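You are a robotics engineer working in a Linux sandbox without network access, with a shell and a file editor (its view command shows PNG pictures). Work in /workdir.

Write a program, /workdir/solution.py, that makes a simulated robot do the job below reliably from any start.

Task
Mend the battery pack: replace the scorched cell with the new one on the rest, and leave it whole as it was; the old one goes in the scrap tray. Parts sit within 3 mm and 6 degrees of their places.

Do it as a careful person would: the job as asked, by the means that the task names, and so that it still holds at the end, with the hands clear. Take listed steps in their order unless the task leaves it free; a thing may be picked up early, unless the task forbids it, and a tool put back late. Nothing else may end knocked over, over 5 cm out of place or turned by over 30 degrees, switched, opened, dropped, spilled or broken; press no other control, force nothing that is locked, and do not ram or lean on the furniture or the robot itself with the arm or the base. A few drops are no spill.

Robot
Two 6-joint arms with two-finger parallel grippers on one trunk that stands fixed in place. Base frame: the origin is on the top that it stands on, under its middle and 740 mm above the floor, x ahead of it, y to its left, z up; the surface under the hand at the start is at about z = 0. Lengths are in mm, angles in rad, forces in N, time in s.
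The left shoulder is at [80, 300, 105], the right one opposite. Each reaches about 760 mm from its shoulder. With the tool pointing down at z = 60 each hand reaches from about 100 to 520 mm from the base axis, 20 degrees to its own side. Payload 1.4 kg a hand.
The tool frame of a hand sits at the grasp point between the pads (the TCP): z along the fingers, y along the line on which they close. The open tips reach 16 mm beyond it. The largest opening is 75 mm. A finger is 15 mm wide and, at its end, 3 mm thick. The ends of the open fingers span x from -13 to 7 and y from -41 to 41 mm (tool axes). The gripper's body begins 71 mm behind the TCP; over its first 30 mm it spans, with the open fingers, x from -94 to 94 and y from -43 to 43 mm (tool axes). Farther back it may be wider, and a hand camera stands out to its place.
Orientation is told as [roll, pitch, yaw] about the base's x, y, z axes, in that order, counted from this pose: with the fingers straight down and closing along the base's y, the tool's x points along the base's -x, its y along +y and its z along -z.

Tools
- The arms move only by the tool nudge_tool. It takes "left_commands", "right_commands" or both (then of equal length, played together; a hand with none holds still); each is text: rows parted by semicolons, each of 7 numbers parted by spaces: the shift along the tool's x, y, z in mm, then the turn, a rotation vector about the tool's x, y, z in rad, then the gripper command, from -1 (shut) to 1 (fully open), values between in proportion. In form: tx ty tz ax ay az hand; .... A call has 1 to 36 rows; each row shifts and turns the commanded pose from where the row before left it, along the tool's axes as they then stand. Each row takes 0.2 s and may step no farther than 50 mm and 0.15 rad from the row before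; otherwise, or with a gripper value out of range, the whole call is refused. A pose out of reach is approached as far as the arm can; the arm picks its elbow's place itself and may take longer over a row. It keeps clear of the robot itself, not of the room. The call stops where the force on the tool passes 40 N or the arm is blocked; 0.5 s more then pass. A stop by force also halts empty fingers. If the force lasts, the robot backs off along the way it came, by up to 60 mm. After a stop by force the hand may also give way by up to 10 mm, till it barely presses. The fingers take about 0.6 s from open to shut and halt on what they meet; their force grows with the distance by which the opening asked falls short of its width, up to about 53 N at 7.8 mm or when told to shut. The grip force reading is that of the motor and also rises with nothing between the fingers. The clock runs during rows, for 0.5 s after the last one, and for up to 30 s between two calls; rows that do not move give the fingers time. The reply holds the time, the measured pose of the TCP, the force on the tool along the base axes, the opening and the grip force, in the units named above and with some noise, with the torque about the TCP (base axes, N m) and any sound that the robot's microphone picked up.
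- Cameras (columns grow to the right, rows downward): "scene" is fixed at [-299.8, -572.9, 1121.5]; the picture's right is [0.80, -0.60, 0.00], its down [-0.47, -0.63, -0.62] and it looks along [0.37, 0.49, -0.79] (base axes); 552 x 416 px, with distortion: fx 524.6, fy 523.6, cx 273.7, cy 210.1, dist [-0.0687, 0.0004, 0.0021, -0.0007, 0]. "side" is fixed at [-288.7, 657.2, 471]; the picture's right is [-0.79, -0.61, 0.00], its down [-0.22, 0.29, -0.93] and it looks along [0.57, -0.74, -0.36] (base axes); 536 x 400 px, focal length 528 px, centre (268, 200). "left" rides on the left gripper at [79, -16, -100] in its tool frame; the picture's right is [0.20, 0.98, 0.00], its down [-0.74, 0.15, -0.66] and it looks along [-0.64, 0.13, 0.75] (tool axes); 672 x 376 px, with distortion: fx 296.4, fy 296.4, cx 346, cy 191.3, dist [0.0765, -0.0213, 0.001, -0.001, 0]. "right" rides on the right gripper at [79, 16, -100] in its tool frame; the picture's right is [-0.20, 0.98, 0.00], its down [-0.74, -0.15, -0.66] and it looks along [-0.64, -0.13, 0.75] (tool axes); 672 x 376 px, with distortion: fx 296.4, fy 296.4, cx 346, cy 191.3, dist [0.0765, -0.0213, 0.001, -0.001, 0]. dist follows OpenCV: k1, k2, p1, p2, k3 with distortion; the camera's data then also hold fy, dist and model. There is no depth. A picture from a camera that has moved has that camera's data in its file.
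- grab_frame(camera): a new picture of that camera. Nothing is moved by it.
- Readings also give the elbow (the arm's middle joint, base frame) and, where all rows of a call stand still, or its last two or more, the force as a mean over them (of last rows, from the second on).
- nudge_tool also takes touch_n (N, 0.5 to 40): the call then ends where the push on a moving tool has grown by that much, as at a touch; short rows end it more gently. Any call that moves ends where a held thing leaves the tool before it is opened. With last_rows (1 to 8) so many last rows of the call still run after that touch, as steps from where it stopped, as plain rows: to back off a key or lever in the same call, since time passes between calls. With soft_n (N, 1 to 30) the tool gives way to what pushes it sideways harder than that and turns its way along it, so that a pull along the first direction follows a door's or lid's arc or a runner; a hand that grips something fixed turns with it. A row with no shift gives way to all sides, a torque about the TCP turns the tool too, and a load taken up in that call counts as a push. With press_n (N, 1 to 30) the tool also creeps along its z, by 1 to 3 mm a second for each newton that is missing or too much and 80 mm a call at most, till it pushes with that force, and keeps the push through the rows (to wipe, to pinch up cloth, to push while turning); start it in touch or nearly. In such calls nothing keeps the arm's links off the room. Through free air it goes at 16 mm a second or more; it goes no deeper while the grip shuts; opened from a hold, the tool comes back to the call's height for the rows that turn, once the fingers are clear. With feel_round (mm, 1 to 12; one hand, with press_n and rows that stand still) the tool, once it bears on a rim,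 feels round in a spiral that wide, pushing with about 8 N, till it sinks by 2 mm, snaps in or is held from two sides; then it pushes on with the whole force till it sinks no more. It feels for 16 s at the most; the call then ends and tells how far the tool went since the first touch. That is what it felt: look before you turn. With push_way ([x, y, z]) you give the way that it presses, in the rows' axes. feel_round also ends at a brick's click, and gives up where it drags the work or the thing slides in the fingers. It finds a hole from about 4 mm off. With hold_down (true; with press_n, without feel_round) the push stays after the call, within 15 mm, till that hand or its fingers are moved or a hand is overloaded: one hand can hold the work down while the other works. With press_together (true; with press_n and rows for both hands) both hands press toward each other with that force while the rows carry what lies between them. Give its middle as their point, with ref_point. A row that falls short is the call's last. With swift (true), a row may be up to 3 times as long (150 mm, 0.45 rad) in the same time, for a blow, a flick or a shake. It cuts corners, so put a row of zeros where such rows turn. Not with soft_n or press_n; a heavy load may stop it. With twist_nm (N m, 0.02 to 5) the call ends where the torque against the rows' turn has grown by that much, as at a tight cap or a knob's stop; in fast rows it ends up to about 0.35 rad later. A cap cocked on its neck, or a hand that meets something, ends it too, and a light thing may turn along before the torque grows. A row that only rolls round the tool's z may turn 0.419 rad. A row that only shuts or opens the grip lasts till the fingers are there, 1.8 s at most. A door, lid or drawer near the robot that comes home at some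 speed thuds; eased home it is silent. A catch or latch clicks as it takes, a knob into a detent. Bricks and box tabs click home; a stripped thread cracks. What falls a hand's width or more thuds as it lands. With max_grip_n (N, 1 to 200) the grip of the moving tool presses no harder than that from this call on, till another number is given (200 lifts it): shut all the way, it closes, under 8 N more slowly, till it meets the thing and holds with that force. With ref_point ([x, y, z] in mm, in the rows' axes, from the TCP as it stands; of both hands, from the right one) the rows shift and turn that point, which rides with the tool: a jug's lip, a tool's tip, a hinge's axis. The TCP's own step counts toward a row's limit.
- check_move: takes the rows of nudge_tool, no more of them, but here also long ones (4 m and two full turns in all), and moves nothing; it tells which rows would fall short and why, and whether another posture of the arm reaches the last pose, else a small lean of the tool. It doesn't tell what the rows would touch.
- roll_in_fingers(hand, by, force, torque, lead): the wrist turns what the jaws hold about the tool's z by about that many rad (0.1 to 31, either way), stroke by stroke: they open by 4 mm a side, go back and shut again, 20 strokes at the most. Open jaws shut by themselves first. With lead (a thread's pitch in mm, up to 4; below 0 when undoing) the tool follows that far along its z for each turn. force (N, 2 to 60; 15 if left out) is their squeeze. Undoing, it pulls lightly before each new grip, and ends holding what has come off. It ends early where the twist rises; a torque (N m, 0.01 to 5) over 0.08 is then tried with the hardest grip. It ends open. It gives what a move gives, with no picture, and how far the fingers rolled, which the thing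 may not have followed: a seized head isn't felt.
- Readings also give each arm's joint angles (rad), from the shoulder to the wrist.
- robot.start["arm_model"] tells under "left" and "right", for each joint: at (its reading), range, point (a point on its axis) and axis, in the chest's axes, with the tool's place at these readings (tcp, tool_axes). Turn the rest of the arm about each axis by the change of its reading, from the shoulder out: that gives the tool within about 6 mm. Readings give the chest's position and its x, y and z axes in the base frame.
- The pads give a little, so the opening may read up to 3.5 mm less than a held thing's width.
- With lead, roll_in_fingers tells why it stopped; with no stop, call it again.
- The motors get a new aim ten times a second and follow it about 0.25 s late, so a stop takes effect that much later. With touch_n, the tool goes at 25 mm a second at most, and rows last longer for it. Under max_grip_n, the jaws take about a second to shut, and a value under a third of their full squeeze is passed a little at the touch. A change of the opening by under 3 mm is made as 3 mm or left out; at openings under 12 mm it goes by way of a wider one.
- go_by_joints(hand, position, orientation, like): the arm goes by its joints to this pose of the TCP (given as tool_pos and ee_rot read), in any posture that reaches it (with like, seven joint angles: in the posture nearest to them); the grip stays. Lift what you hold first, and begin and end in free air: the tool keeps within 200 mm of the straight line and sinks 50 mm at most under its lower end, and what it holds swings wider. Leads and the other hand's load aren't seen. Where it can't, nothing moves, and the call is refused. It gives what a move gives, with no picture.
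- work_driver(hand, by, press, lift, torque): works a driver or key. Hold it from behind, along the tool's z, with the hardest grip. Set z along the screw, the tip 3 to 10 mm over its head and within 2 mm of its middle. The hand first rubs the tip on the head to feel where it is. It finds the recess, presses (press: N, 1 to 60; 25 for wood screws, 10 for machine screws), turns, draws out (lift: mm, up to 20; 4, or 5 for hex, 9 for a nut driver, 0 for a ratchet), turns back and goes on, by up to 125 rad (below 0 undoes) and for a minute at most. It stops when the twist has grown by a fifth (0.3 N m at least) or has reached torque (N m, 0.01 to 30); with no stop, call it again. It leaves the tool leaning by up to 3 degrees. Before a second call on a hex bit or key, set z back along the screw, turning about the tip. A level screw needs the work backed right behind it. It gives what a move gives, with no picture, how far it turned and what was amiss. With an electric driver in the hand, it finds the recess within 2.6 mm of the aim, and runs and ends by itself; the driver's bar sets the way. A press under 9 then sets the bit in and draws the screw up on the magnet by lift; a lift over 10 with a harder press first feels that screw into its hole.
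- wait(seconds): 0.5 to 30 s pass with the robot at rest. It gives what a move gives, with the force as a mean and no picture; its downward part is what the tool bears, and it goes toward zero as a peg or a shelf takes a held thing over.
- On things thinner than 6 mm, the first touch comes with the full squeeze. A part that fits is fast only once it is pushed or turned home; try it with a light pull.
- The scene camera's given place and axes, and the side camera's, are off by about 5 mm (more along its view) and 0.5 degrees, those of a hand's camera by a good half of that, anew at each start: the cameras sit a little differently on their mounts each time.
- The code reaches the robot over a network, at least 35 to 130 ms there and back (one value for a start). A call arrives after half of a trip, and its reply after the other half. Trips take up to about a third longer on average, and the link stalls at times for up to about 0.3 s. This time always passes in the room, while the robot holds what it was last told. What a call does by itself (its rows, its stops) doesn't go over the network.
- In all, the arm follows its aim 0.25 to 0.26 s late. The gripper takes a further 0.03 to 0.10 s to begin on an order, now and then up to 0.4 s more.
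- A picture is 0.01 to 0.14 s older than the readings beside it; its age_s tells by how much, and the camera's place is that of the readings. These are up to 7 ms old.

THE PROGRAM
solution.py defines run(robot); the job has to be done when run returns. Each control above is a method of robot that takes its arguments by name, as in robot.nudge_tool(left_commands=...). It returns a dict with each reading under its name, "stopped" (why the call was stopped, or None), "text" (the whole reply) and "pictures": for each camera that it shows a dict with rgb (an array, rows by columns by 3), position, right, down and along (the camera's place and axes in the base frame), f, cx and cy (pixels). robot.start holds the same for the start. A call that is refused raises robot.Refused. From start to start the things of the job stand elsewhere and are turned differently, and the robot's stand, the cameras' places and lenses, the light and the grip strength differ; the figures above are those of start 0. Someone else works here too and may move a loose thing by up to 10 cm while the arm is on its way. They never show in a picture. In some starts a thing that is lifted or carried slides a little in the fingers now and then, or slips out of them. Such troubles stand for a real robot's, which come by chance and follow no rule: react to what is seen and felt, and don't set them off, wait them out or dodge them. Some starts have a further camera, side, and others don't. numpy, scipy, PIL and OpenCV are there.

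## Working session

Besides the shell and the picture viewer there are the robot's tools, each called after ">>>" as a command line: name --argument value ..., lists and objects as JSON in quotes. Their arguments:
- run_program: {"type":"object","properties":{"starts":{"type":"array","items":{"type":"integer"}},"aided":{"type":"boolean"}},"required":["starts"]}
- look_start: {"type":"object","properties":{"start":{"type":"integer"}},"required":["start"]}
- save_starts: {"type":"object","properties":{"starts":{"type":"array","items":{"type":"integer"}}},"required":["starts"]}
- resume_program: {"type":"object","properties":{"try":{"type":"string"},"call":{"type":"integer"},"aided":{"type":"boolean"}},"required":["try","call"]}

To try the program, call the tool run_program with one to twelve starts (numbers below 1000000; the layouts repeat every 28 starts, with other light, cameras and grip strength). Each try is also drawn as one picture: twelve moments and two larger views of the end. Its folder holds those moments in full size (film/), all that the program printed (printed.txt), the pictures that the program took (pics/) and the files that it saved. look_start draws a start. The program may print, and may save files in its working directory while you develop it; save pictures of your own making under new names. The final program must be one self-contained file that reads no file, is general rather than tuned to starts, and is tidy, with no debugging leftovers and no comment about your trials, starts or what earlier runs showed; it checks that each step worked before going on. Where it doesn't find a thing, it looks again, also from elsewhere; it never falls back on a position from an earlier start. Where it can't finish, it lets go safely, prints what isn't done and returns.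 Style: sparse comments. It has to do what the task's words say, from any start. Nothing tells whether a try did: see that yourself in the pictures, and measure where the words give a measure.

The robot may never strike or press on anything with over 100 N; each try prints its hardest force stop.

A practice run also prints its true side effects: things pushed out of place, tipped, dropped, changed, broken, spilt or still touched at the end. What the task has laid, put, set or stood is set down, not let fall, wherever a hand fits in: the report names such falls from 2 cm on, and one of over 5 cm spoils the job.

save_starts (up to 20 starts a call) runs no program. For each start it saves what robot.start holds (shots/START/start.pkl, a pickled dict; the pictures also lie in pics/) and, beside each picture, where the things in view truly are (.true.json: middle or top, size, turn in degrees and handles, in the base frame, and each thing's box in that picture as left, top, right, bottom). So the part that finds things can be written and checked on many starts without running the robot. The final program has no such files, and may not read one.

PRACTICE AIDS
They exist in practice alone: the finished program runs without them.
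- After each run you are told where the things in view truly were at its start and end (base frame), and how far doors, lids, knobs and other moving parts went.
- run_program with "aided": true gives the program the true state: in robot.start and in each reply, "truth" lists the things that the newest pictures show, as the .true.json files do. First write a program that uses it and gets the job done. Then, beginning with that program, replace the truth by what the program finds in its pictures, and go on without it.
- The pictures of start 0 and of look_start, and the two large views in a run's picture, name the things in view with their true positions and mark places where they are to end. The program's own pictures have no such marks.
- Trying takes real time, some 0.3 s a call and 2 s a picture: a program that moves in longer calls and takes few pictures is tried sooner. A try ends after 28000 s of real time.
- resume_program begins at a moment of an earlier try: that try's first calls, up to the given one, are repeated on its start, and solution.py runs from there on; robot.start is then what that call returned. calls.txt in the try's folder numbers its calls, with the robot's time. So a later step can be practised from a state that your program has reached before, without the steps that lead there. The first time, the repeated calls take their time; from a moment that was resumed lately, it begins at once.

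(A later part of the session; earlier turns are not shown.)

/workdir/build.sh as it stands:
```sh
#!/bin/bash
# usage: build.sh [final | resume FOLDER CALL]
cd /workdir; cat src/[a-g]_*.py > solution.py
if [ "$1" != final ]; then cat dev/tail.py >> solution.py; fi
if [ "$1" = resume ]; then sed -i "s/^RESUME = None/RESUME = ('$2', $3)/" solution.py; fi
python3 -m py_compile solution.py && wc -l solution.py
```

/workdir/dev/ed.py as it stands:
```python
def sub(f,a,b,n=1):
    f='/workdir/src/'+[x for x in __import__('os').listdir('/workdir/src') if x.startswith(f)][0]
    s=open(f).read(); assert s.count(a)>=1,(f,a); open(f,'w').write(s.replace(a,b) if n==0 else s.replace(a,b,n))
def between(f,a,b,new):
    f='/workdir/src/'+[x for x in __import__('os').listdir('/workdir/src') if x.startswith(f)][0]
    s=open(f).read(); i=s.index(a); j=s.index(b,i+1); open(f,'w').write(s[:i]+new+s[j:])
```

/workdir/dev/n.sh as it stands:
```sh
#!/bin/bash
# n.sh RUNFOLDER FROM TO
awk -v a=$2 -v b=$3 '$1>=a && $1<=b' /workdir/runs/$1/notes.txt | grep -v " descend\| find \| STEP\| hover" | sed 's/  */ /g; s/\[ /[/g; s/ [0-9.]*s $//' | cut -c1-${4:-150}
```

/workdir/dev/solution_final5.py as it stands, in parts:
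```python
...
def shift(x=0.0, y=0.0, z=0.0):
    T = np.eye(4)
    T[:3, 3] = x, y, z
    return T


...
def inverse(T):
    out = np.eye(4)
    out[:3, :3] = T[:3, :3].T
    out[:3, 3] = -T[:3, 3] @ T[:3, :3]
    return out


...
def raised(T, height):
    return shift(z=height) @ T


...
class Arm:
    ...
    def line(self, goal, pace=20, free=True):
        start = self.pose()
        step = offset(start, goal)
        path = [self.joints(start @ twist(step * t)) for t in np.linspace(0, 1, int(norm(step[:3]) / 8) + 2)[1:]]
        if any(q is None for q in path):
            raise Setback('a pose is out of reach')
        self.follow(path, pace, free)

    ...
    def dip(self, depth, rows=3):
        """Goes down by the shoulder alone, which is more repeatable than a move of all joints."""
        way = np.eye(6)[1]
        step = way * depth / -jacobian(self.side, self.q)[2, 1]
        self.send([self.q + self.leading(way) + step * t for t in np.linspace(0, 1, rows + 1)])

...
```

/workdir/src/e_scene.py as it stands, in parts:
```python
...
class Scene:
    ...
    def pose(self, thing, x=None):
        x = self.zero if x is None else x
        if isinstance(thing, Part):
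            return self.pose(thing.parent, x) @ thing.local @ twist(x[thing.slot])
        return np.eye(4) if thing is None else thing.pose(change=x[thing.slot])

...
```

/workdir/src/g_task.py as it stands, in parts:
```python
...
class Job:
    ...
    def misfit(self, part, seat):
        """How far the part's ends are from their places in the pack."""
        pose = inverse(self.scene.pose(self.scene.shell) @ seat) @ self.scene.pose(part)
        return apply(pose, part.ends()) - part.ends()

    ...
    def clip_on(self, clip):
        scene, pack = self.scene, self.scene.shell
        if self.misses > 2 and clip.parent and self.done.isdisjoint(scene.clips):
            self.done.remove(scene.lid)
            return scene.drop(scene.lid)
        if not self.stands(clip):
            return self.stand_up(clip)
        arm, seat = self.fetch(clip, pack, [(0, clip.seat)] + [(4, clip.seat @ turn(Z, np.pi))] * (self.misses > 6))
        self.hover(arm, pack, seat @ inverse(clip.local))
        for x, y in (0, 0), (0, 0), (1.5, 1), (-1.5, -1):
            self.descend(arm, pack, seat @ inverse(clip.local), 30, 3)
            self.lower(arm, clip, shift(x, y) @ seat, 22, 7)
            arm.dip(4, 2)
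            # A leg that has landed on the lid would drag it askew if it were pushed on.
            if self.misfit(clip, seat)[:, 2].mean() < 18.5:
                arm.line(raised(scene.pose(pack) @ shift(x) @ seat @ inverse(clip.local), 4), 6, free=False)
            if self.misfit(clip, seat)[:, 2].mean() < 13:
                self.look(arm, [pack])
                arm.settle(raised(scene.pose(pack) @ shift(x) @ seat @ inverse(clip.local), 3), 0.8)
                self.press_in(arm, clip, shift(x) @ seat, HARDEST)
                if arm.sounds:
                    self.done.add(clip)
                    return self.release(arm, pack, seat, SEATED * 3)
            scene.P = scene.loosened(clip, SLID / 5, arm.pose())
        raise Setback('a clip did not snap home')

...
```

View /workdir/v/a.png

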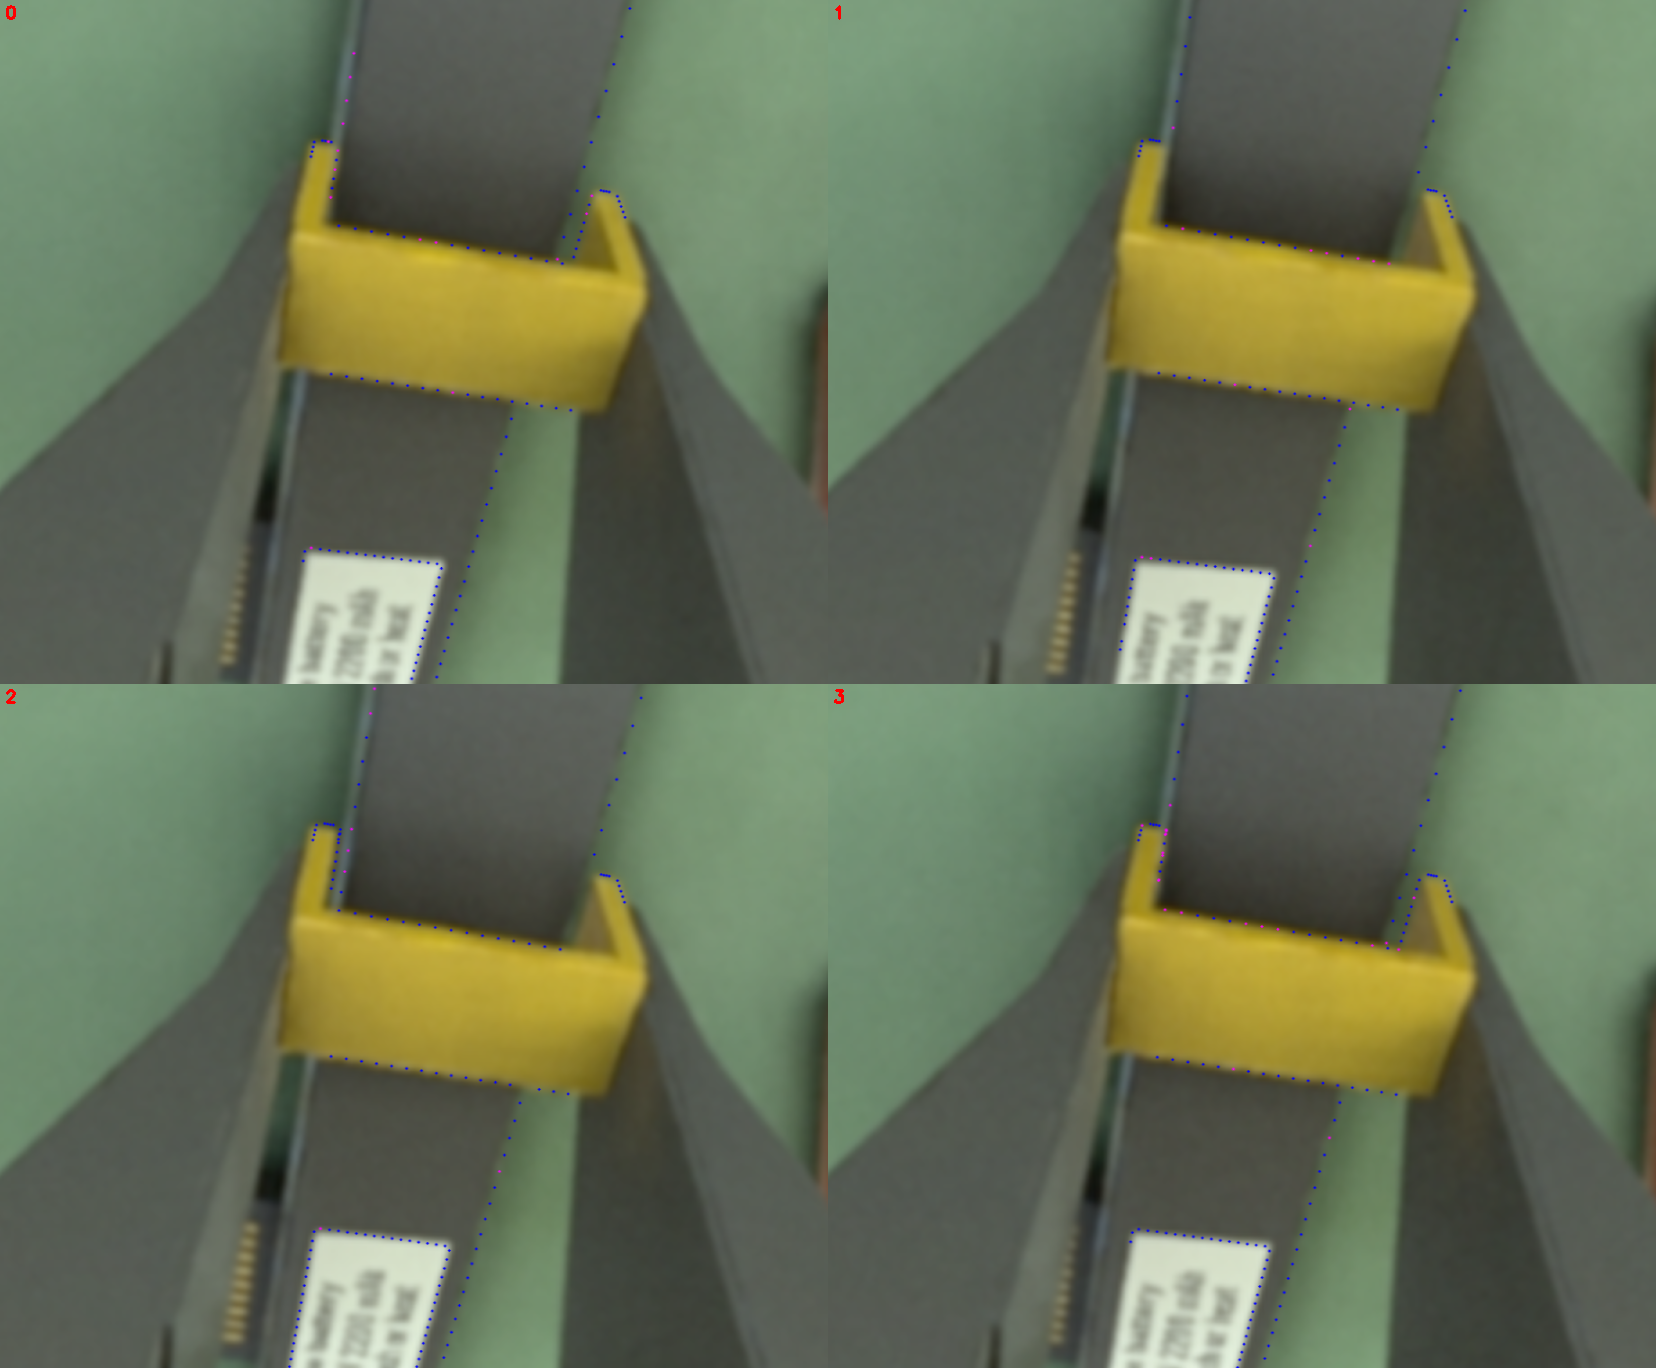

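```bash
cd /workdir; python3 - <<'E'
exec(open('/workdir/dev/ed.py').read())
sub('g','''            arm.dip(4, 2)
            # A leg that has landed on the lid would drag it askew if it were pushed on.
            if self.misfit(clip, seat)[:, 2].mean() < 18.5:
                arm.line(raised(scene.pose(pack) @ shift(x) @ seat @ inverse(clip.local), 4), 6, free=False)
''','''            arm.line(raised(scene.pose(pack) @ shift(x) @ seat @ inverse(clip.local), 4), 6, free=False)
''')
sub('g','''        if self.misses > 2 and clip.parent and self.done.isdisjoint(scene.clips):
''','''        # If the first clip keeps failing, the lid may lie askew and is put on afresh.
        if self.misses > 2 and clip.parent and self.done.isdisjoint(scene.clips):
''')
E
dev/n.sh 067_start6041 186 288 165 | grep -v "withdraw\|recover" | head -90
```

```text
187 426.1 settle True [-0.1 -0.6 0.5] [0. -0.1 0.2]
189 429.1 settle True [-0.5 -0.9 1.2] [-0.3 -0.3 0.2]
190 430.7 grip l 0 16.8
193 439.1 look l pack OK [1.5 -0.8 0.2] [-0.1 -0.2 -0.2] new 0.55; pack+conn+cell+cell 0.62; scra 1.00; scor 0.80; lid 0.71; clip 0.95 0.3s new(-8,-4,-1|-1) cel(-8,-
195 441.1 look l pack OK [0.1 -0.3 -0.3] [-0.1 0. -0. ] new 0.57; pack+conn+cell 0.63; scra 1.00; scor 0.60; clip 0.93 0.3s new(-8,-3,-1|-2) cel(-8,-1,1|-1)
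195 441.1 settle True [0.2 0.8 -1. ] [0.1 -0.1 -0.1]
195 441.1 lower left new cell T(-34,0,12|180,t0) 12 7
201 447.9 settle True [-0.1 0.1 0.2] [0. 0.1 0.1]
202 449.6 press_in left new cell T(-34,0,12|180,t0) 30
204 452.6 push l -10 [224.4 -17.9 31. ] F [1. -2. 10.] other z 428.2 [0. 2. 1.]
205 453.8 push l -18 [224.6 -17.1 27.6] F [-1. -1. 15.] other z 428.2 [1. 1. 2.]
206 455.1 push l -24 [224. -15.6 25.1] F [-1. -1. 22.] other z 428.2 [0. 1. 2.]
207 456.3 push l -30 [223.1 -13.7 20.7] F [-0. -1. 25.] other z 428.1 [-0. 1. 1.]
208 457.7 push l -3 [224.4 -18.8 27.3] F [2. -1. 8.] other z 428.0 [-0. 1. 1.]
208 457.7 release left pack T(-34,0,12|180,t0) .
210 460.7 grip l 31 30.8
211 462.7 check_new_cell
213 465.3 look l pack OK [-1.8 1.6 -0.9] [0. 0.1 0.4] pack+conn+cell+cell+cell+new 0.81; scra 0.98; scor 0.68; clip 0.94 0.3s cel(-7,-1,1|-1)
213 465.3 misfit [1. 0. -1.2 -0.1 -0.2 10.9]
213 465.3 SETBACK the new cell is not home
213 465.3 hold_down left new cell T(15,2,28|90,t19) 0
215 469.1 look l pack OK [-0.3 -0.5 0.6] [0.1 0.1 -0.1] pack+conn+cell+cell+cell+new 0.61; scra 1.00; clip 0.89 0.5s cel(-9,-1,1|-1)
217 472.0 look l pack MISS [0.1 -0.5 -0.1] [-0.1 -0. -0. ] scra 1.00; clip 1.00 1.4s cel(-9,-1,1|-1)
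219 475.4 look l pack OK [-0.5 1. 0.1] [0.2 0. 0. ] pack+conn+cell+cell+cell+new 0.64; scra 1.00; clip 0.92 0.3s cel(-9,-1,1|-1)
221 477.6 look l pack OK [0.4 -0.1 -0.3] [-0. -0. -0.] pack+conn+cell+cell+cell+new 0.57; scra 1.00; clip 0.95 0.2s cel(-9,-1,1|-1)
224 480.9 settle True [-0.2 -0.2 0.7] [0.3 -0.3 0.1]
226 484.4 push l -35 [229.9 -7.5 39.2] F [-2. 1. 32.] other z 427.4 [-1. 1. 2.]
228 487.6 check_new_cell
230 489.9 look l pack OK [-0.6 0.6 -0.9] [-0. 0.1 0. ] pack+conn+cell+cell+cell+new 0.82; scra 0.87; scor 0.57; clip 0.98 0.3s cel(-8,-1,1|-1)
230 489.9 misfit [1.6 0.1 -1. 0.4 -0.1 11.1]
230 489.9 SETBACK the new cell is not home
231 494.9 hold_down right new cell T(15,-2,28|-90,t19) 0
233 502.3 look r pack OK [-2.9 -3. -0.3] [-0.6 0.3 -0. ] pack+conn+cell+cell+cell+new 0.67; lid 0.86; clip 0.98 0.3s cel(-8,-1,1|-1)
235 504.9 look r pack OK [-0.9 -0.2 0.2] [-0. 0.1 -0.1] pack+conn+cell+cell+new 0.58; clip 0.94 0.3s cel(-8,-0,1|-1)
237 507.4 settle True [-0.1 0.5 0.6] [0.5 0.5 -0.1]
239 511.0 push r -35 [222.6 -19.2 38.6] F [-1. 0. 27.] other z 446.0 [-1. -0. 2.]
241 514.8 check_new_cell
243 517.0 look r pack OK [1. 0.6 -0.7] [0. -0.2 0. ] pack+conn+cell+cell+cell+new 0.83; scra 0.89; lid 0.73; clip 0.98 0.2s cel(-7,-1,1|-1)
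243 517.0 misfit [1.3 -0.1 -0.2 -0.1 0.1 13.1]
243 517.0 SETBACK the new cell is not home
243 517.0 pull_out new cell pack .
243 517.0 hold_down right cell T(5,-2,24|-90,t19) 0
245 522.0 look r pack OK [-0.3 -0.6 0.7] [0. 0. -0.] pack+conn+cell+cell+cell+new 0.85; lid 0.72; clip 1.00 0.4s cel(-8,-0,1|-1)
247 524.9 look r pack OK [-0.3 0.1 -0.1] [-0. 0.1 -0. ] pack+conn+cell+cell+cell+new 0.84; scra 1.00; lid 0.87; clip 0.92 0.3s cel(-8,0,1|-1)
248 526.3 settle True [0.3 -0.1 0.8] [0.2 0.1 0.1]
250 529.9 push r -35 [164.3 -75.3 30.1] F [1. 2. 31.] other z 445.2 [0. -0. 1.]
250 529.9 close_on left new cell T(5,0,14|180,t32) 30.8
252 536.1 look l pack OK [1.5 -2.5 0.6] [-0.4 -0.2 -0.1] pack+conn+cell+cell+new 0.83; scra 0.70; scor 0.83; lid 0.94 0.3s cel(-9,0,1|-1)
254 538.7 look l pack OK [-0.1 0.9 0.5] [0.2 0. -0. ] pack+conn+cell+cell+new 0.86; scor 0.55; lid 0.99 0.2s cel(-9,-0,1|-1)
255 540.2 settle True [-0.1 0.8 -1.8] [-0.2 0.2 -0.2]
256 542.0 settle True [-0.4 0.1 -0.5] [-0.5 0.2 -0.2]
257 543.6 grip l 0 16.8
258 544.7 push l 8 [223.6 -30.3 42.8] F [0. 1. -3.] other z 29.8 [-0. 1. 33.]
259 545.9 push l 12 [217.6 -37.6 57.8] F [-1. 1. -3.] other z 29.8 [-0. 2. 33.]
263 551.5 look r pack OK [0.1 0.3 0.1] [-0. 0. 0.] pack+conn+cell+cell+cell 0.84; scra 0.79; new 0.96; lid 1.00 0.3s cel(-9,1,1|-1)
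267 563.2 look l pack OK [0.1 -0.7 -0.5] [-0.2 0. 0. ] new 0.61; pack+conn+cell 0.80; scra 0.62; scor 0.82; lid 0.96 0.2s new(-6,-1,1|-1) cel(-9,1,1|-1)
269 565.2 look l pack OK [-0.1 0.5 0. ] [0.1 0. -0. ] new 0.83; pack+conn+cell+cell 0.72; scor 0.76; lid 1.00 0.3s new(-6,-1,1|-1) cel(-9,1,1|-1)
269 565.2 settle True [-1. -0.7 -0.1] [-0.4 -0.1 -0.3]
269 565.2 lower left new cell T(-34,0,12|180,t0) 12 7
275 572.0 settle True [-0.1 -0.1 -0.5] [-0.2 -0.4 -0. ]
276 573.8 press_in left new cell T(-34,0,12|180,t0) 30
278 576.7 push l -10 [221.5 -21.2 28.7] F [1. -2. 8.] other z 428.1 [0. -0. 2.]
279 577.9 push l -18 [223.9 -20.5 23.9] F [-0. -1. 15.] other z 428.1 [-0. 1. 4.]
280 579.1 push l -24 [224. -19.9 22.8] F [-0. 1. 21.] other z 428.1 [-0. 1. 3.]
281 580.3 push l -30 [224. -19.9 22.6] F [-2. 1. 23.] other z 428.1 [-1. 0. 3.]
282 581.6 push l -3 [224. -21.6 25.4] F [-0. 1. 4.] other z 428.1 [0. 0. 2.]
282 581.6 release left pack T(-34,0,12|180,t0) .
284 584.6 grip l 31 30.8
285 586.6 check_new_cell
287 593.3 look l pack OK [0.6 2.2 0.2] [0.2 -0. 0.3] pack+conn+cell+cell+cell+new 0.77; scra 0.95; clip 1.00 0.3s cel(-9,-1,1|-1)
287 593.3 misfit [0. -0. -0.6 0. -0.1 -0.1]
287 593.3 pick lid pack .
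287 593.3 close_on left lid T(-0,-0,15|-0,t8) 56
```

```bash
cd /workdir; grep -n "SETBACK\|  ! " runs/067_start6027/notes.txt | sed 's/  */ /g' | cut -c1-170; n=$(grep "cleanly" runs/067_start6027/notes.txt | awk '{print $1}'); dev/n.sh 067_start6027 $((n-9)) $((n+22)) 165
```

```text
50: 58 173.1 ! nudge_tool None pop 
84: 88 230.4 ! nudge_tool None pop 
142:137 325.2 ! nudge_tool stopped in row 3 (right hand): the force on the tool passed its limit at 40 N (the readings are from after the stop); the commanded pose is now
143:137 325.2 SETBACK the left hand was held up
144:137 325.2 SETBACK the scorched cell did not come out cleanly
224:227 491.8 SETBACK the lid did not go on
288:290 575.7 ! nudge_tool None snap 
320:317 622.2 ! nudge_tool None snap 
129 313.9 look l pack OK [0.5 0.7 0.7] [0.1 -0.1 0.1] pack+conn+cell+cell+scor 0.61; scra 0.98 0.3s cel(11,2,1|0)
129 313.9 settle True [0.1 -0.1 -0.9] [0.4 -0.2 -0.1]
130 316.4 settle True [-0. -0.6 -0.4] [0.2 0.1 0.1]
131 317.9 grip l 0 16.6
132 319.2 push l 8 [275.5 93.3 24.2] F [-0. 1. -7.] other z 28.8 [-1. -1. 35.]
133 320.4 push l 12 [275.3 92.8 24.8] F [0. 2. -9.] other z 28.8 [-2. -1. 35.]
134 321.6 push l 16 [275.1 91.9 26.3] F [-2. 3. -12.] other z 28.8 [-1. -2. 34.]
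135 322.8 push l 19 [275.2 91.3 28.3] F [-1. 4. -12.] other z 28.8 [-0. -2. 34.]
136 324.0 push l 23 [275.7 90.5 32.4] F [-2. 7. -11.] other z 28.8 [-0. -2. 35.]
137 325.2 ! nudge_tool stopped in row 3 (right hand): the force on the tool passed its limit at 40 N (the readings are from after the stop); the commanded pose is no
137 325.2 SETBACK the left hand was held up
137 325.2 SETBACK the scorched cell did not come out cleanly
137 325.2 recover
137 325.2 withdraw
138 326.8 grip l 31 30.6
142 332.0 retrieve scorched cell
145 341.5 look l scorched cell OK [-3.2 -22.8 -5.5] [2. -5.3 49.1] pack+conn+cell+cell 0.86; scra 1.00; scor 0.97 0.3s sco(8,-2,-10|0)
145 341.5 pick scorched cell scrap tray .
146 350.2 close_on right scorched cell T(4,-0,12|-0,t8) 39.8
148 357.9 look r scorched cell OK [-1.8 -2.4 4.5] [-4.2 -2.9 -0.7] pack+conn+cell+cell 0.90; scra 0.68; scor 0.95; clip 0.97 0.3s sco(11,-4,-7|-1)
150 359.9 look r scorched cell OK [-0.1 -0.3 0.1] [-0.1 0.2 0.1] pack+conn+cell+cell+cell 0.89; scra 0.72; scor 0.95; clip 0.97 0.3s sco(11,-5,-7|-1)
152 362.3 look r scorched cell OK [1.7 -0.6 2.3] [-0.6 -1.1 -0.2] pack+conn+cell+cell+cell 0.87; scra 0.78; scor 0.92; clip 0.96 0.3s sco(10,-3,-4|-1)
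157 368.0 settle False [-0.9 -0.1 -3.5] [0.7 -1. 0.1]
158 369.8 settle True [-0.6 0.9 2.5] [0.1 0.2 0.1]
159 371.4 grip r 0 16.7
```

```bash
cd /workdir; ./build.sh final; awk 'length>120' solution.py; cp solution.py dev/solution_final6.py; python3 -m pyflakes solution.py 2>&1 | head; grep -n "open(\|pickle\|truth\|debug\|TODO" solution.py; grep -n "#" solution.py | grep -v "# ---" | cut -c1-150
```

```text
1994 solution.py
python3.13: No module named pyflakes
129:# An arm's calibration: joint offsets, posture-bound joint errors, backlash, base pose, camera mount.
141:# The robot counts an arm as blocked that lags much farther behind its aim than this.
371:# Outlines of the fingers and the gripper's body in the right camera, shut and fully open, from the centre.
423:        # Where red and green are both clipped, only the blue tells yellow from white.
807:            # The border between two colours may show a little to one side, alike all along.
838:        # The linear model is off in proportion to the angles that are still unknown.
923:            # A clip looks the same end for end, so its long axis is taken to have turned the shorter way.
945:            # Past a held part, one stretch of the pack looks much like another.
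1023:# The trunk, the shoulders and their feet: x, y, radius and height.
1096:        # Tall things mostly lean back toward a wall, so coming over their foot is only discouraged.
1253:    # Something unseen may lie against a cell: where its sides could not be had, its ends are tried in turn.
1385:    # Looking
1464:    # Moving
1517:    # Handling
1627:            # As the part comes free, the hand may leap so fast that the robot stops it.
1662:        # A part that could not be seen in the fingers may hang lower than thought.
1746:    # Steps
1845:        # The rim may catch on the connector: it slides off that, or else the clips draw it off.
1892:        # If the first clip keeps failing, the lid may lie askew and is put on afresh.
```

>>> run_program --starts '[3036,3037,3038,3039,3040,3041,3042,3043,3044,3045,3046,3047]'

```text
start 3036: the program ran to its end; ended at 641 s after 302 calls; force stops 0; side effects: none; picture: runs/068_start3036/film.png
truly, at the start (base frame, mm): battery shell middle [417.0, -17.0, 8.0], turned -119.0 degrees; cell middle [518.0, 329.0, 9.0], turned -139.0 degrees; battery lid middle [411.0, -14.0, 15.0], turned -119.0 degrees; lid clip middle [462.0, 77.0, 15.0], turned -119.0 degrees; lid clip middle [361.0, -105.0, 15.0], turned -119.0 degrees; scrap tray top [388.0, -283.0, 4.0], turned -65.0 degrees; scrap tray middle [388.0, -283.0, 14.0], turned -65.0 degrees; rest middle [370.0, 260.0, 7.0], turned -90.0 degrees; orange keycap middle [331.0, 522.0, 12.0], turned -90.0 degrees; red keycap middle [273.0, 522.0, 12.0], turned -90.0 degrees; thumb nut middle [390.0, 580.0, 12.0], turned 0.0 degrees; switch plate middle [450.0, 580.0, 16.0], turned -90.0 degrees; keycap board middle [365.0, 580.0, 7.0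], turned -90.0 degrees; leaflet middle [635.0, -27.0, 133.0], turned -92.0 degrees
truly, at the end (base frame, mm): battery shell middle [243.0, 3.0, 8.0], turned -110.0 degrees; cell middle [272.0, 103.0, 12.0], turned -110.0 degrees; cell middle [249.0, 38.0, 12.0], turned -110.0 degrees; cell middle [518.0, 329.0, 9.0], turned -139.0 degrees; cell middle [202.0, -92.0, 12.0], turned -110.0 degrees; battery lid middle [349.0, 30.0, 9.0], turned -112.0 degrees; lid clip middle [268.0, 249.0, 13.0], turned -112.0 degrees; lid clip middle [270.0, -169.0, 13.0], turned -112.0 degrees; scorched cell middle [244.0, -45.0, 13.0], turned -77.0 degrees; scrap tray top [388.0, -283.0, 4.0], turned -65.0 degrees; rest middle [370.0, 260.0, 7.0], turned -90.0 degrees; scrap tray middle [388.0, -283.0, 14.0], turned -65.0 degrees
Could not take out the scorched cell this time: the pack is not where it was.
Could not take out the scorched cell this time: the scorched cell sits too tight.
Could not take out the scorched cell this time: the scorched cell sits too tight.
Could not take out the scorched cell this time: the pack is not where it was.
Could not take out the scorched cell this time: the scorched cell sits too tight.
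Could not take out the scorched cell this time: the pack is not where it was.
Could not take out the scorched cell this time: the pack is not where it was.
Could not take out the scorched cell this time: the pack is not where it was.
Could not take out the scorched cell this time: the pack is not where it was.
Could not take out the scorched cell this time: the pack is not where it was.
Not done: take out the scorched cell, and all that follows.

start 3037: the program ran to its end; ended at 554 s after 293 calls; force stops 0; side effects: none; picture: runs/068_start3037/film.png
truly, at the start (base frame, mm): battery shell middle [373.0, 203.0, 8.0], turned -170.0 degrees; cell middle [440.0, 405.0, 9.0], turned -48.0 degrees; battery lid middle [372.0, 209.0, 15.0], turned -170.0 degrees; lid clip middle [475.0, 227.0, 15.0], turned -170.0 degrees; lid clip middle [270.0, 192.0, 15.0], turned -170.0 degrees; scrap tray top [152.0, 71.0, 4.0], turned -87.0 degrees; rest middle [516.0, 346.0, 7.0], turned -135.0 degrees; leaflet middle [520.0, 2.0, 133.0], turned -140.0 degrees; scrap tray middle [152.0, 71.0, 14.0], turned -87.0 degrees; orange keycap middle [674.0, 559.0, 12.0], turned -135.0 degrees; red keycap middle [633.0, 600.0, 12.0], turned -135.0 degrees
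truly, at the end (base frame, mm): battery shell middle [371.0, 202.0, 8.0], turned -170.0 degrees; cell middle [336.0, 204.0, 12.0], turned -170.0 degrees; battery lid middle [369.0, 209.0, 15.0], turned -170.0 degrees; lid clip middle [472.0, 226.0, 15.0], turned -170.0 degrees; lid clip middle [267.0, 192.0, 15.0], turned -170.0 degrees; scorched cell middle [152.0, 72.0, 13.0], turned -56.0 degrees; scrap tray top [152.0, 71.0, 4.0], turned -87.0 degrees
The pack is mended.

start 3038: the program ran to its end; ended at 584 s after 288 calls; force stops 0; side effects: none; picture: runs/068_start3038/film.png
truly, at the start (base frame, mm): battery shell middle [280.0, -103.0, 8.0], turned -13.0 degrees; cell middle [150.0, 136.0, 9.0], turned 162.0 degrees; battery lid middle [278.0, -110.0, 15.0], turned -13.0 degrees; lid clip middle [177.0, -86.0, 15.0], turned -13.0 degrees; lid clip middle [380.0, -133.0, 15.0], turned -13.0 degrees; scrap tray top [473.0, -271.0, 4.0], turned -24.0 degrees; scrap tray middle [473.0, -271.0, 14.0], turned -24.0 degrees; leaflet middle [457.0, 54.0, 133.0], turned -42.0 degrees; rest middle [78.0, 92.0, 7.0], turned -45.0 degrees
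truly, at the end (base frame, mm): battery shell middle [278.0, -105.0, 8.0], turned -12.0 degrees; cell middle [311.0, -118.0, 12.0], turned -12.0 degrees; battery lid middle [276.0, -111.0, 15.0], turned -12.0 degrees; lid clip middle [175.0, -89.0, 16.0], turned -12.0 degrees; lid clip middle [378.0, -133.0, 15.0], turned -12.0 degrees; scorched cell middle [471.0, -270.0, 13.0], turned 66.0 degrees; scrap tray top [473.0, -271.0, 4.0], turned -24.0 degrees
The pack is mended.

start 3039: the program ran to its end; ended at 594 s after 288 calls; force stops 0; side effects: none; picture: runs/068_start3039/film.png
truly, at the start (base frame, mm): battery shell middle [276.0, -232.0, 8.0], turned -114.0 degrees; cell middle [279.0, -13.0, 9.0], turned 153.0 degrees; battery lid middle [270.0, -229.0, 15.0], turned -114.0 degrees; lid clip middle [312.0, -134.0, 15.0], turned -114.0 degrees; lid clip middle [228.0, -324.0, 15.0], turned -114.0 degrees; scrap tray top [354.0, -490.0, 4.0], turned -106.0 degrees; orange keycap middle [331.0, 322.0, 12.0], turned -90.0 degrees; thumb nut middle [390.0, 380.0, 12.0], turned 0.0 degrees; switch plate middle [450.0, 380.0, 16.0], turned -90.0 degrees; keycap board middle [365.0, 380.0, 7.0], turned -90.0 degrees; purple keycap middle [331.0, 380.0, 12.0], turned -90.0 degrees; leaflet middle [548.0, -220.0, 133.0], turned -89.0 degrees; red keycap middle [273.0, 322.0, 12.0], turned -90.0 degrees; blue keycap middle [273.0, 380.0, 12.0], turned -90.0 degrees; green keycap middle [331.0, 438.0, 12.0], turned -90.0 degrees; yellow keycap middle [273.0, 438.0, 12.0], turned -90.0 degrees
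truly, at the end (base frame, mm): battery shell middle [275.0, -231.0, 8.0], turned -114.0 degrees; cell middle [255.0, -260.0, 12.0], turned -114.0 degrees; battery lid middle [270.0, -228.0, 15.0], turned -114.0 degrees; lid clip middle [311.0, -133.0, 15.0], turned -114.0 degrees; lid clip middle [228.0, -324.0, 15.0], turned -113.0 degrees; red keycap middle [273.0, 322.0, 12.0], turned -90.0 degrees; blue keycap middle [273.0, 380.0, 12.0], turned -90.0 degrees; orange keycap middle [331.0, 322.0, 12.0], turned -90.0 degrees
The pack is mended.

start 3040: the program ran to its end; ended at 596 s after 297 calls; force stops 0; side effects: none; picture: runs/068_start3040/film.png
truly, at the start (base frame, mm): battery shell middle [430.0, -180.0, 8.0], turned -113.0 degrees; cell middle [296.0, -38.0, 9.0], turned 8.0 degrees; battery lid middle [424.0, -178.0, 15.0], turned -113.0 degrees; lid clip middle [466.0, -82.0, 15.0], turned -113.0 degrees; lid clip middle [383.0, -273.0, 15.0], turned -113.0 degrees; scrap tray top [211.0, -339.0, 4.0], turned 111.0 degrees; orange keycap middle [331.0, 322.0, 12.0], turned -90.0 degrees; thumb nut middle [390.0, 380.0, 12.0], turned 0.0 degrees; switch plate middle [450.0, 380.0, 16.0], turned -90.0 degrees; keycap board middle [365.0, 380.0, 7.0], turned -90.0 degrees; purple keycap middle [331.0, 380.0, 12.0], turned -90.0 degrees; red keycap middle [273.0, 322.0, 12.0], turned -90.0 degrees; blue keycap middle [273.0, 380.0, 12.0], turned -90.0 degrees; green keycap middle [331.0, 438.0, 12.0], turned -90.0 degrees; yellow keycap middle [273.0, 438.0, 12.0], turned -90.0 degrees; scrap tray middle [211.0, -339.0, 14.0], turned 111.0 degrees
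truly, at the end (base frame, mm): battery shell middle [428.0, -180.0, 8.0], turned -113.0 degrees; cell middle [408.0, -209.0, 12.0], turned -113.0 degrees; battery lid middle [422.0, -177.0, 15.0], turned -113.0 degrees; lid clip middle [463.0, -82.0, 15.0], turned -113.0 degrees; lid clip middle [381.0, -273.0, 15.0], turned -113.0 degrees; scorched cell middle [209.0, -341.0, 13.0], turned 80.0 degrees; scrap tray top [211.0, -339.0, 4.0], turned 111.0 degrees; red keycap middle [273.0, 322.0, 12.0], turned -90.0 degrees; blue keycap middle [273.0, 380.0, 12.0], turned -90.0 degrees; orange keycap middle [331.0, 322.0, 12.0], turned -90.0 degrees; purple keycap middle [331.0, 380.0, 12.0], turned -90.0 degrees
Could not put in the new cell this time: the new cell is not where it was.
The pack is mended.

start 3041: the program ran to its end; ended at 695 s after 346 calls; force stops 0; side effects: none; picture: runs/068_start3041/film.png
truly, at the start (base frame, mm): battery shell middle [282.0, -156.0, 8.0], turned -94.0 degrees; cell middle [305.0, 143.0, 9.0], turned -160.0 degrees; battery lid middle [276.0, -155.0, 15.0], turned -94.0 degrees; lid clip middle [283.0, -52.0, 15.0], turned -94.0 degrees; lid clip middle [268.0, -259.0, 15.0], turned -94.0 degrees; scrap tray top [286.0, -439.0, 4.0], turned -115.0 degrees; orange keycap middle [331.0, 322.0, 12.0], turned -90.0 degrees; thumb nut middle [390.0, 380.0, 12.0], turned 0.0 degrees; switch plate middle [450.0, 380.0, 16.0], turned -90.0 degrees; keycap board middle [365.0, 380.0, 7.0], turned -90.0 degrees; purple keycap middle [331.0, 380.0, 12.0], turned -90.0 degrees; red keycap middle [273.0, 322.0, 12.0], turned -90.0 degrees; leaflet middle [588.0, -308.0, 133.0], turned -104.0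 degrees; blue keycap middle [273.0, 380.0, 12.0], turned -90.0 degrees; green keycap middle [331.0, 438.0, 12.0], turned -90.0 degrees; scrap tray middle [286.0, -439.0, 14.0], turned -115.0 degrees
truly, at the end (base frame, mm): battery shell middle [281.0, -155.0, 8.0], turned -95.0 degrees; cell middle [271.0, -189.0, 14.0], turned -95.0 degrees; battery lid middle [275.0, -154.0, 16.0], turned -95.0 degrees; lid clip middle [283.0, -50.0, 15.0], turned -95.0 degrees; lid clip middle [266.0, -258.0, 15.0], turned -94.0 degrees; scorched cell middle [284.0, -438.0, 13.0], turned -26.0 degrees; scrap tray top [286.0, -439.0, 4.0], turned -115.0 degrees; red keycap middle [273.0, 322.0, 12.0], turned -90.0 degrees; blue keycap middle [273.0, 380.0, 12.0], turned -90.0 degrees; orange keycap middle [331.0, 322.0, 12.0], turned -90.0 degrees
Could not put in the new cell this time: the new cell is not where it was.
Could not put in the new cell this time: the new cell is not home.
Could not press the new cell home this time: the new cell is not home.
The pack is mended.

start 3042: the program ran to its end; ended at 579 s after 313 calls; force stops 0; side effects: none; picture: runs/068_start3042/film.png
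truly, at the start (base frame, mm): battery shell middle [332.0, -132.0, 8.0], turned -143.0 degrees; cell middle [426.0, 155.0, 9.0], turned -25.0 degrees; battery lid middle [328.0, -127.0, 15.0], turned -143.0 degrees; lid clip middle [411.0, -64.0, 15.0], turned -143.0 degrees; lid clip middle [245.0, -189.0, 15.0], turned -143.0 degrees; scrap tray top [353.0, -374.0, 4.0], turned 31.0 degrees; orange keycap middle [331.0, 322.0, 12.0], turned -90.0 degrees; thumb nut middle [390.0, 380.0, 12.0], turned 0.0 degrees; switch plate middle [450.0, 380.0, 16.0], turned -90.0 degrees; keycap board middle [365.0, 380.0, 7.0], turned -90.0 degrees; scrap tray middle [353.0, -374.0, 14.0], turned 31.0 degrees; purple keycap middle [331.0, 380.0, 12.0], turned -90.0 degrees; red keycap middle [273.0, 322.0, 12.0], turned -90.0 degrees; blue keycap middle [273.0, 380.0, 12.0], turned -90.0 degrees; green keycap middle [331.0, 438.0, 12.0], turned -90.0 degrees; yellow keycap middle [273.0, 438.0, 12.0], turned -90.0 degrees
truly, at the end (base frame, mm): battery shell middle [329.0, -132.0, 8.0], turned -143.0 degrees; cell middle [298.0, -147.0, 12.0], turned -143.0 degrees; battery lid middle [326.0, -126.0, 15.0], turned -143.0 degrees; lid clip middle [409.0, -64.0, 15.0], turned -143.0 degrees; lid clip middle [242.0, -189.0, 15.0], turned -143.0 degrees; scrap tray top [353.0, -374.0, 4.0], turned 31.0 degrees; red keycap middle [273.0, 322.0, 12.0], turned -90.0 degrees; blue keycap middle [273.0, 380.0, 12.0], turned -90.0 degrees; orange keycap middle [331.0, 322.0, 12.0], turned -90.0 degrees
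Could not put on a clip this time: the clip has moved.
The pack is mended.

start 3043: the program ran to its end; ended at 559 s after 295 calls; force stops 0; side effects: none; picture: runs/068_start3043/film.png
truly, at the start (base frame, mm): battery shell middle [307.0, 163.0, 8.0], turned -79.0 degrees; cell middle [358.0, 389.0, 9.0], turned 51.0 degrees; battery lid middle [300.0, 162.0, 15.0], turned -79.0 degrees; lid clip middle [282.0, 264.0, 15.0], turned -79.0 degrees; lid clip middle [319.0, 59.0, 15.0], turned -79.0 degrees; scrap tray top [172.0, 12.0, 4.0], turned -155.0 degrees; rest middle [516.0, 346.0, 7.0], turned -135.0 degrees; scrap tray middle [172.0, 12.0, 14.0], turned -155.0 degrees; leaflet middle [545.0, 10.0, 133.0], turned -134.0 degrees; orange keycap middle [674.0, 559.0, 12.0], turned -135.0 degrees; red keycap middle [633.0, 600.0, 12.0], turned -135.0 degrees
truly, at the end (base frame, mm): battery shell middle [306.0, 164.0, 8.0], turned -80.0 degrees; cell middle [306.0, 128.0, 12.0], turned -80.0 degrees; battery lid middle [299.0, 163.0, 15.0], turned -80.0 degrees; lid clip middle [282.0, 265.0, 15.0], turned -80.0 degrees; lid clip middle [317.0, 60.0, 15.0], turned -80.0 degrees; scorched cell middle [173.0, 11.0, 13.0], turned -94.0 degrees; scrap tray top [172.0, 12.0, 4.0], turned -155.0 degrees
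Could not put in the new cell this time: the new cell is not where it was.
The pack is mended.

start 3044: the program ran to its end; ended at 620 s after 302 calls; force stops 0; side effects: none; picture: runs/068_start3044/film.png
truly, at the start (base frame, mm): battery shell middle [482.0, 85.0, 8.0], turned -91.0 degrees; cell middle [253.0, 189.0, 12.0], turned 0.0 degrees; battery lid middle [475.0, 85.0, 15.0], turned -91.0 degrees; lid clip middle [478.0, 189.0, 15.0], turned -91.0 degrees; lid clip middle [473.0, -19.0, 15.0], turned -91.0 degrees; scrap tray top [236.0, -136.0, 4.0], turned -137.0 degrees; orange keycap middle [331.0, 422.0, 12.0], turned -90.0 degrees; red keycap middle [273.0, 422.0, 12.0], turned -90.0 degrees; rest middle [290.0, 152.0, 7.0], turned -109.0 degrees; thumb nut middle [390.0, 480.0, 12.0], turned 0.0 degrees; switch plate middle [450.0, 480.0, 16.0], turned -90.0 degrees; keycap board middle [365.0, 480.0, 7.0], turned -90.0 degrees; purple keycap middle [331.0, 480.0, 12.0], turned -90.0 degrees; blue keycap middle [273.0, 480.0, 12.0], turned -90.0 degrees; scrap tray middle [236.0, -136.0, 14.0], turned -137.0 degrees; green keycap middle [331.0, 538.0, 12.0], turned -90.0 degrees
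truly, at the end (base frame, mm): battery shell middle [481.0, 81.0, 8.0], turned -91.0 degrees; cell middle [474.0, 46.0, 12.0], turned -92.0 degrees; battery lid middle [475.0, 80.0, 15.0], turned -91.0 degrees; lid clip middle [477.0, 185.0, 15.0], turned -91.0 degrees; lid clip middle [472.0, -23.0, 15.0], turned -91.0 degrees; scorched cell middle [235.0, -136.0, 13.0], turned 73.0 degrees; scrap tray top [236.0, -136.0, 4.0], turned -137.0 degrees; red keycap middle [273.0, 422.0, 12.0], turned -90.0 degrees; rest middle [290.0, 152.0, 7.0], turned -109.0 degrees; orange keycap middle [331.0, 422.0, 12.0], turned -90.0 degrees
Could not put on a clip this time: the clip has moved.
Could not put on a clip this time: the clip has to be reached another way.
The pack is mended.

start 3045: the program ran to its end; ended at 642 s after 360 calls; force stops 0; side effects: none; picture: runs/068_start3045/film.png
truly, at the start (base frame, mm): battery shell middle [376.0, 57.0, 8.0], turned 174.0 degrees; cell middle [653.0, -138.0, 9.0], turned -141.0 degrees; battery lid middle [377.0, 64.0, 15.0], turned 174.0 degrees; lid clip middle [480.0, 52.0, 15.0], turned 174.0 degrees; lid clip middle [274.0, 75.0, 15.0], turned 174.0 degrees; scrap tray top [350.0, -98.0, 4.0], turned 155.0 degrees; leaflet middle [558.0, -295.0, 133.0], turned 179.0 degrees; scrap tray middle [350.0, -98.0, 14.0], turned 155.0 degrees
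truly, at the end (base frame, mm): battery shell middle [375.0, 59.0, 8.0], turned 173.0 degrees; cell middle [342.0, 69.0, 12.0], turned 173.0 degrees; battery lid middle [376.0, 66.0, 15.0], turned 173.0 degrees; lid clip middle [479.0, 54.0, 15.0], turned 174.0 degrees; lid clip middle [273.0, 78.0, 15.0], turned 173.0 degrees; scorched cell middle [353.0, -103.0, 13.0], turned 93.0 degrees; scrap tray top [350.0, -98.0, 4.0], turned 155.0 degrees
Could not put the clip aside this time: the left arm came too near the rest of the robot.
Could not put on a clip this time: a clip did not snap home.
The pack is mended.

start 3046: the program ran to its end; ended at 547 s after 289 calls; force stops 0; side effects: none; picture: runs/068_start3046/film.png
truly, at the start (base frame, mm): battery shell middle [240.0, -314.0, 8.0], turned -111.0 degrees; cell middle [436.0, -311.0, 9.0], turned -63.0 degrees; battery lid middle [234.0, -312.0, 15.0], turned -111.0 degrees; lid clip middle [271.0, -215.0, 15.0], turned -111.0 degrees; lid clip middle [197.0, -409.0, 15.0], turned -111.0 degrees; scrap tray top [405.0, -453.0, 4.0], turned -178.0 degrees; thumb nut middle [390.0, 280.0, 12.0], turned 0.0 degrees; switch plate middle [450.0, 280.0, 16.0], turned -90.0 degrees; keycap board middle [365.0, 280.0, 7.0], turned -90.0 degrees; orange keycap middle [331.0, 222.0, 12.0], turned -90.0 degrees; red keycap middle [273.0, 222.0, 12.0], turned -90.0 degrees; scrap tray middle [405.0, -453.0, 14.0], turned -178.0 degrees; leaflet middle [630.0, -309.0, 133.0], turned -91.0 degrees; keypad case middle [350.0, 520.0, 15.0], turned -90.0 degrees; rest middle [370.0, -40.0, 7.0], turned -90.0 degrees; leaflet middle [634.0, 520.0, 133.0], turned -90.0 degrees
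truly, at the end (base frame, mm): battery shell middle [237.0, -315.0, 8.0], turned -111.0 degrees; cell middle [219.0, -344.0, 12.0], turned -111.0 degrees; battery lid middle [232.0, -312.0, 15.0], turned -111.0 degrees; lid clip middle [268.0, -215.0, 15.0], turned -111.0 degrees; lid clip middle [195.0, -410.0, 15.0], turned -111.0 degrees; scorched cell middle [411.0, -457.0, 13.0], turned 152.0 degrees; scrap tray top [405.0, -453.0, 4.0], turned -178.0 degrees; blue keycap middle [273.0, 280.0, 12.0], turned -90.0 degrees; yellow keycap middle [273.0, 338.0, 12.0], turned -90.0 degrees; red keycap middle [273.0, 222.0, 12.0], turned -90.0 degrees; purple keycap middle [331.0, 280.0, 12.0], turned -90.0 degrees
The pack is mended.

start 3047: the program ran to its end; ended at 653 s after 319 calls; force stops 0; side effects: none; picture: runs/068_start3047/film.png
truly, at the start (base frame, mm): battery shell middle [301.0, -60.0, 8.0], turned -157.0 degrees; cell middle [409.0, 142.0, 15.0], turned 110.0 degrees; battery lid middle [298.0, -54.0, 15.0], turned -157.0 degrees; lid clip middle [394.0, -14.0, 15.0], turned -157.0 degrees; lid clip middle [202.0, -94.0, 15.0], turned -157.0 degrees; scrap tray top [250.0, -239.0, 4.0], turned 1.0 degrees; switch plate middle [400.0, 430.0, 16.0], turned -90.0 degrees; orange keycap middle [281.0, 372.0, 12.0], turned -90.0 degrees; thumb nut middle [340.0, 430.0, 12.0], turned 0.0 degrees; keycap board middle [315.0, 430.0, 7.0], turned -90.0 degrees; scrap tray middle [250.0, -239.0, 14.0], turned 1.0 degrees; rest middle [397.0, 107.0, 7.0], turned -69.0 degrees; leaflet middle [592.0, -186.0, 133.0], turned -91.0 degrees; yellow keycap middle [223.0, 488.0, 12.0], turned -90.0 degrees; leaflet middle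 [584.0, 670.0, 133.0], turned -90.0 degrees
truly, at the end (base frame, mm): battery shell middle [300.0, -62.0, 8.0], turned -157.0 degrees; cell middle [265.0, -69.0, 12.0], turned -157.0 degrees; battery lid middle [297.0, -56.0, 15.0], turned -157.0 degrees; lid clip middle [393.0, -15.0, 15.0], turned -157.0 degrees; lid clip middle [202.0, -97.0, 15.0], turned -156.0 degrees; scorched cell middle [246.0, -238.0, 13.0], turned -89.0 degrees; scrap tray top [250.0, -239.0, 4.0], turned 1.0 degrees; red keycap middle [223.0, 372.0, 12.0], turned -90.0 degrees; orange keycap middle [281.0, 372.0, 12.0], turned -90.0 degrees; blue keycap middle [223.0, 430.0, 12.0], turned -90.0 degrees; purple keycap middle [281.0, 430.0, 12.0], turned -90.0 degrees; thumb nut middle [340.0, 430.0, 12.0], turned 0.0 degrees; keycap board middle [315.0, 430.0, 7.0], turned -90.0 degrees; scrap tray middle [250.0, -239.0, 14.0], turned 1.0 degrees
Could not put in the new cell this time: the fingers missed the new cell.
The pack is mended.
```

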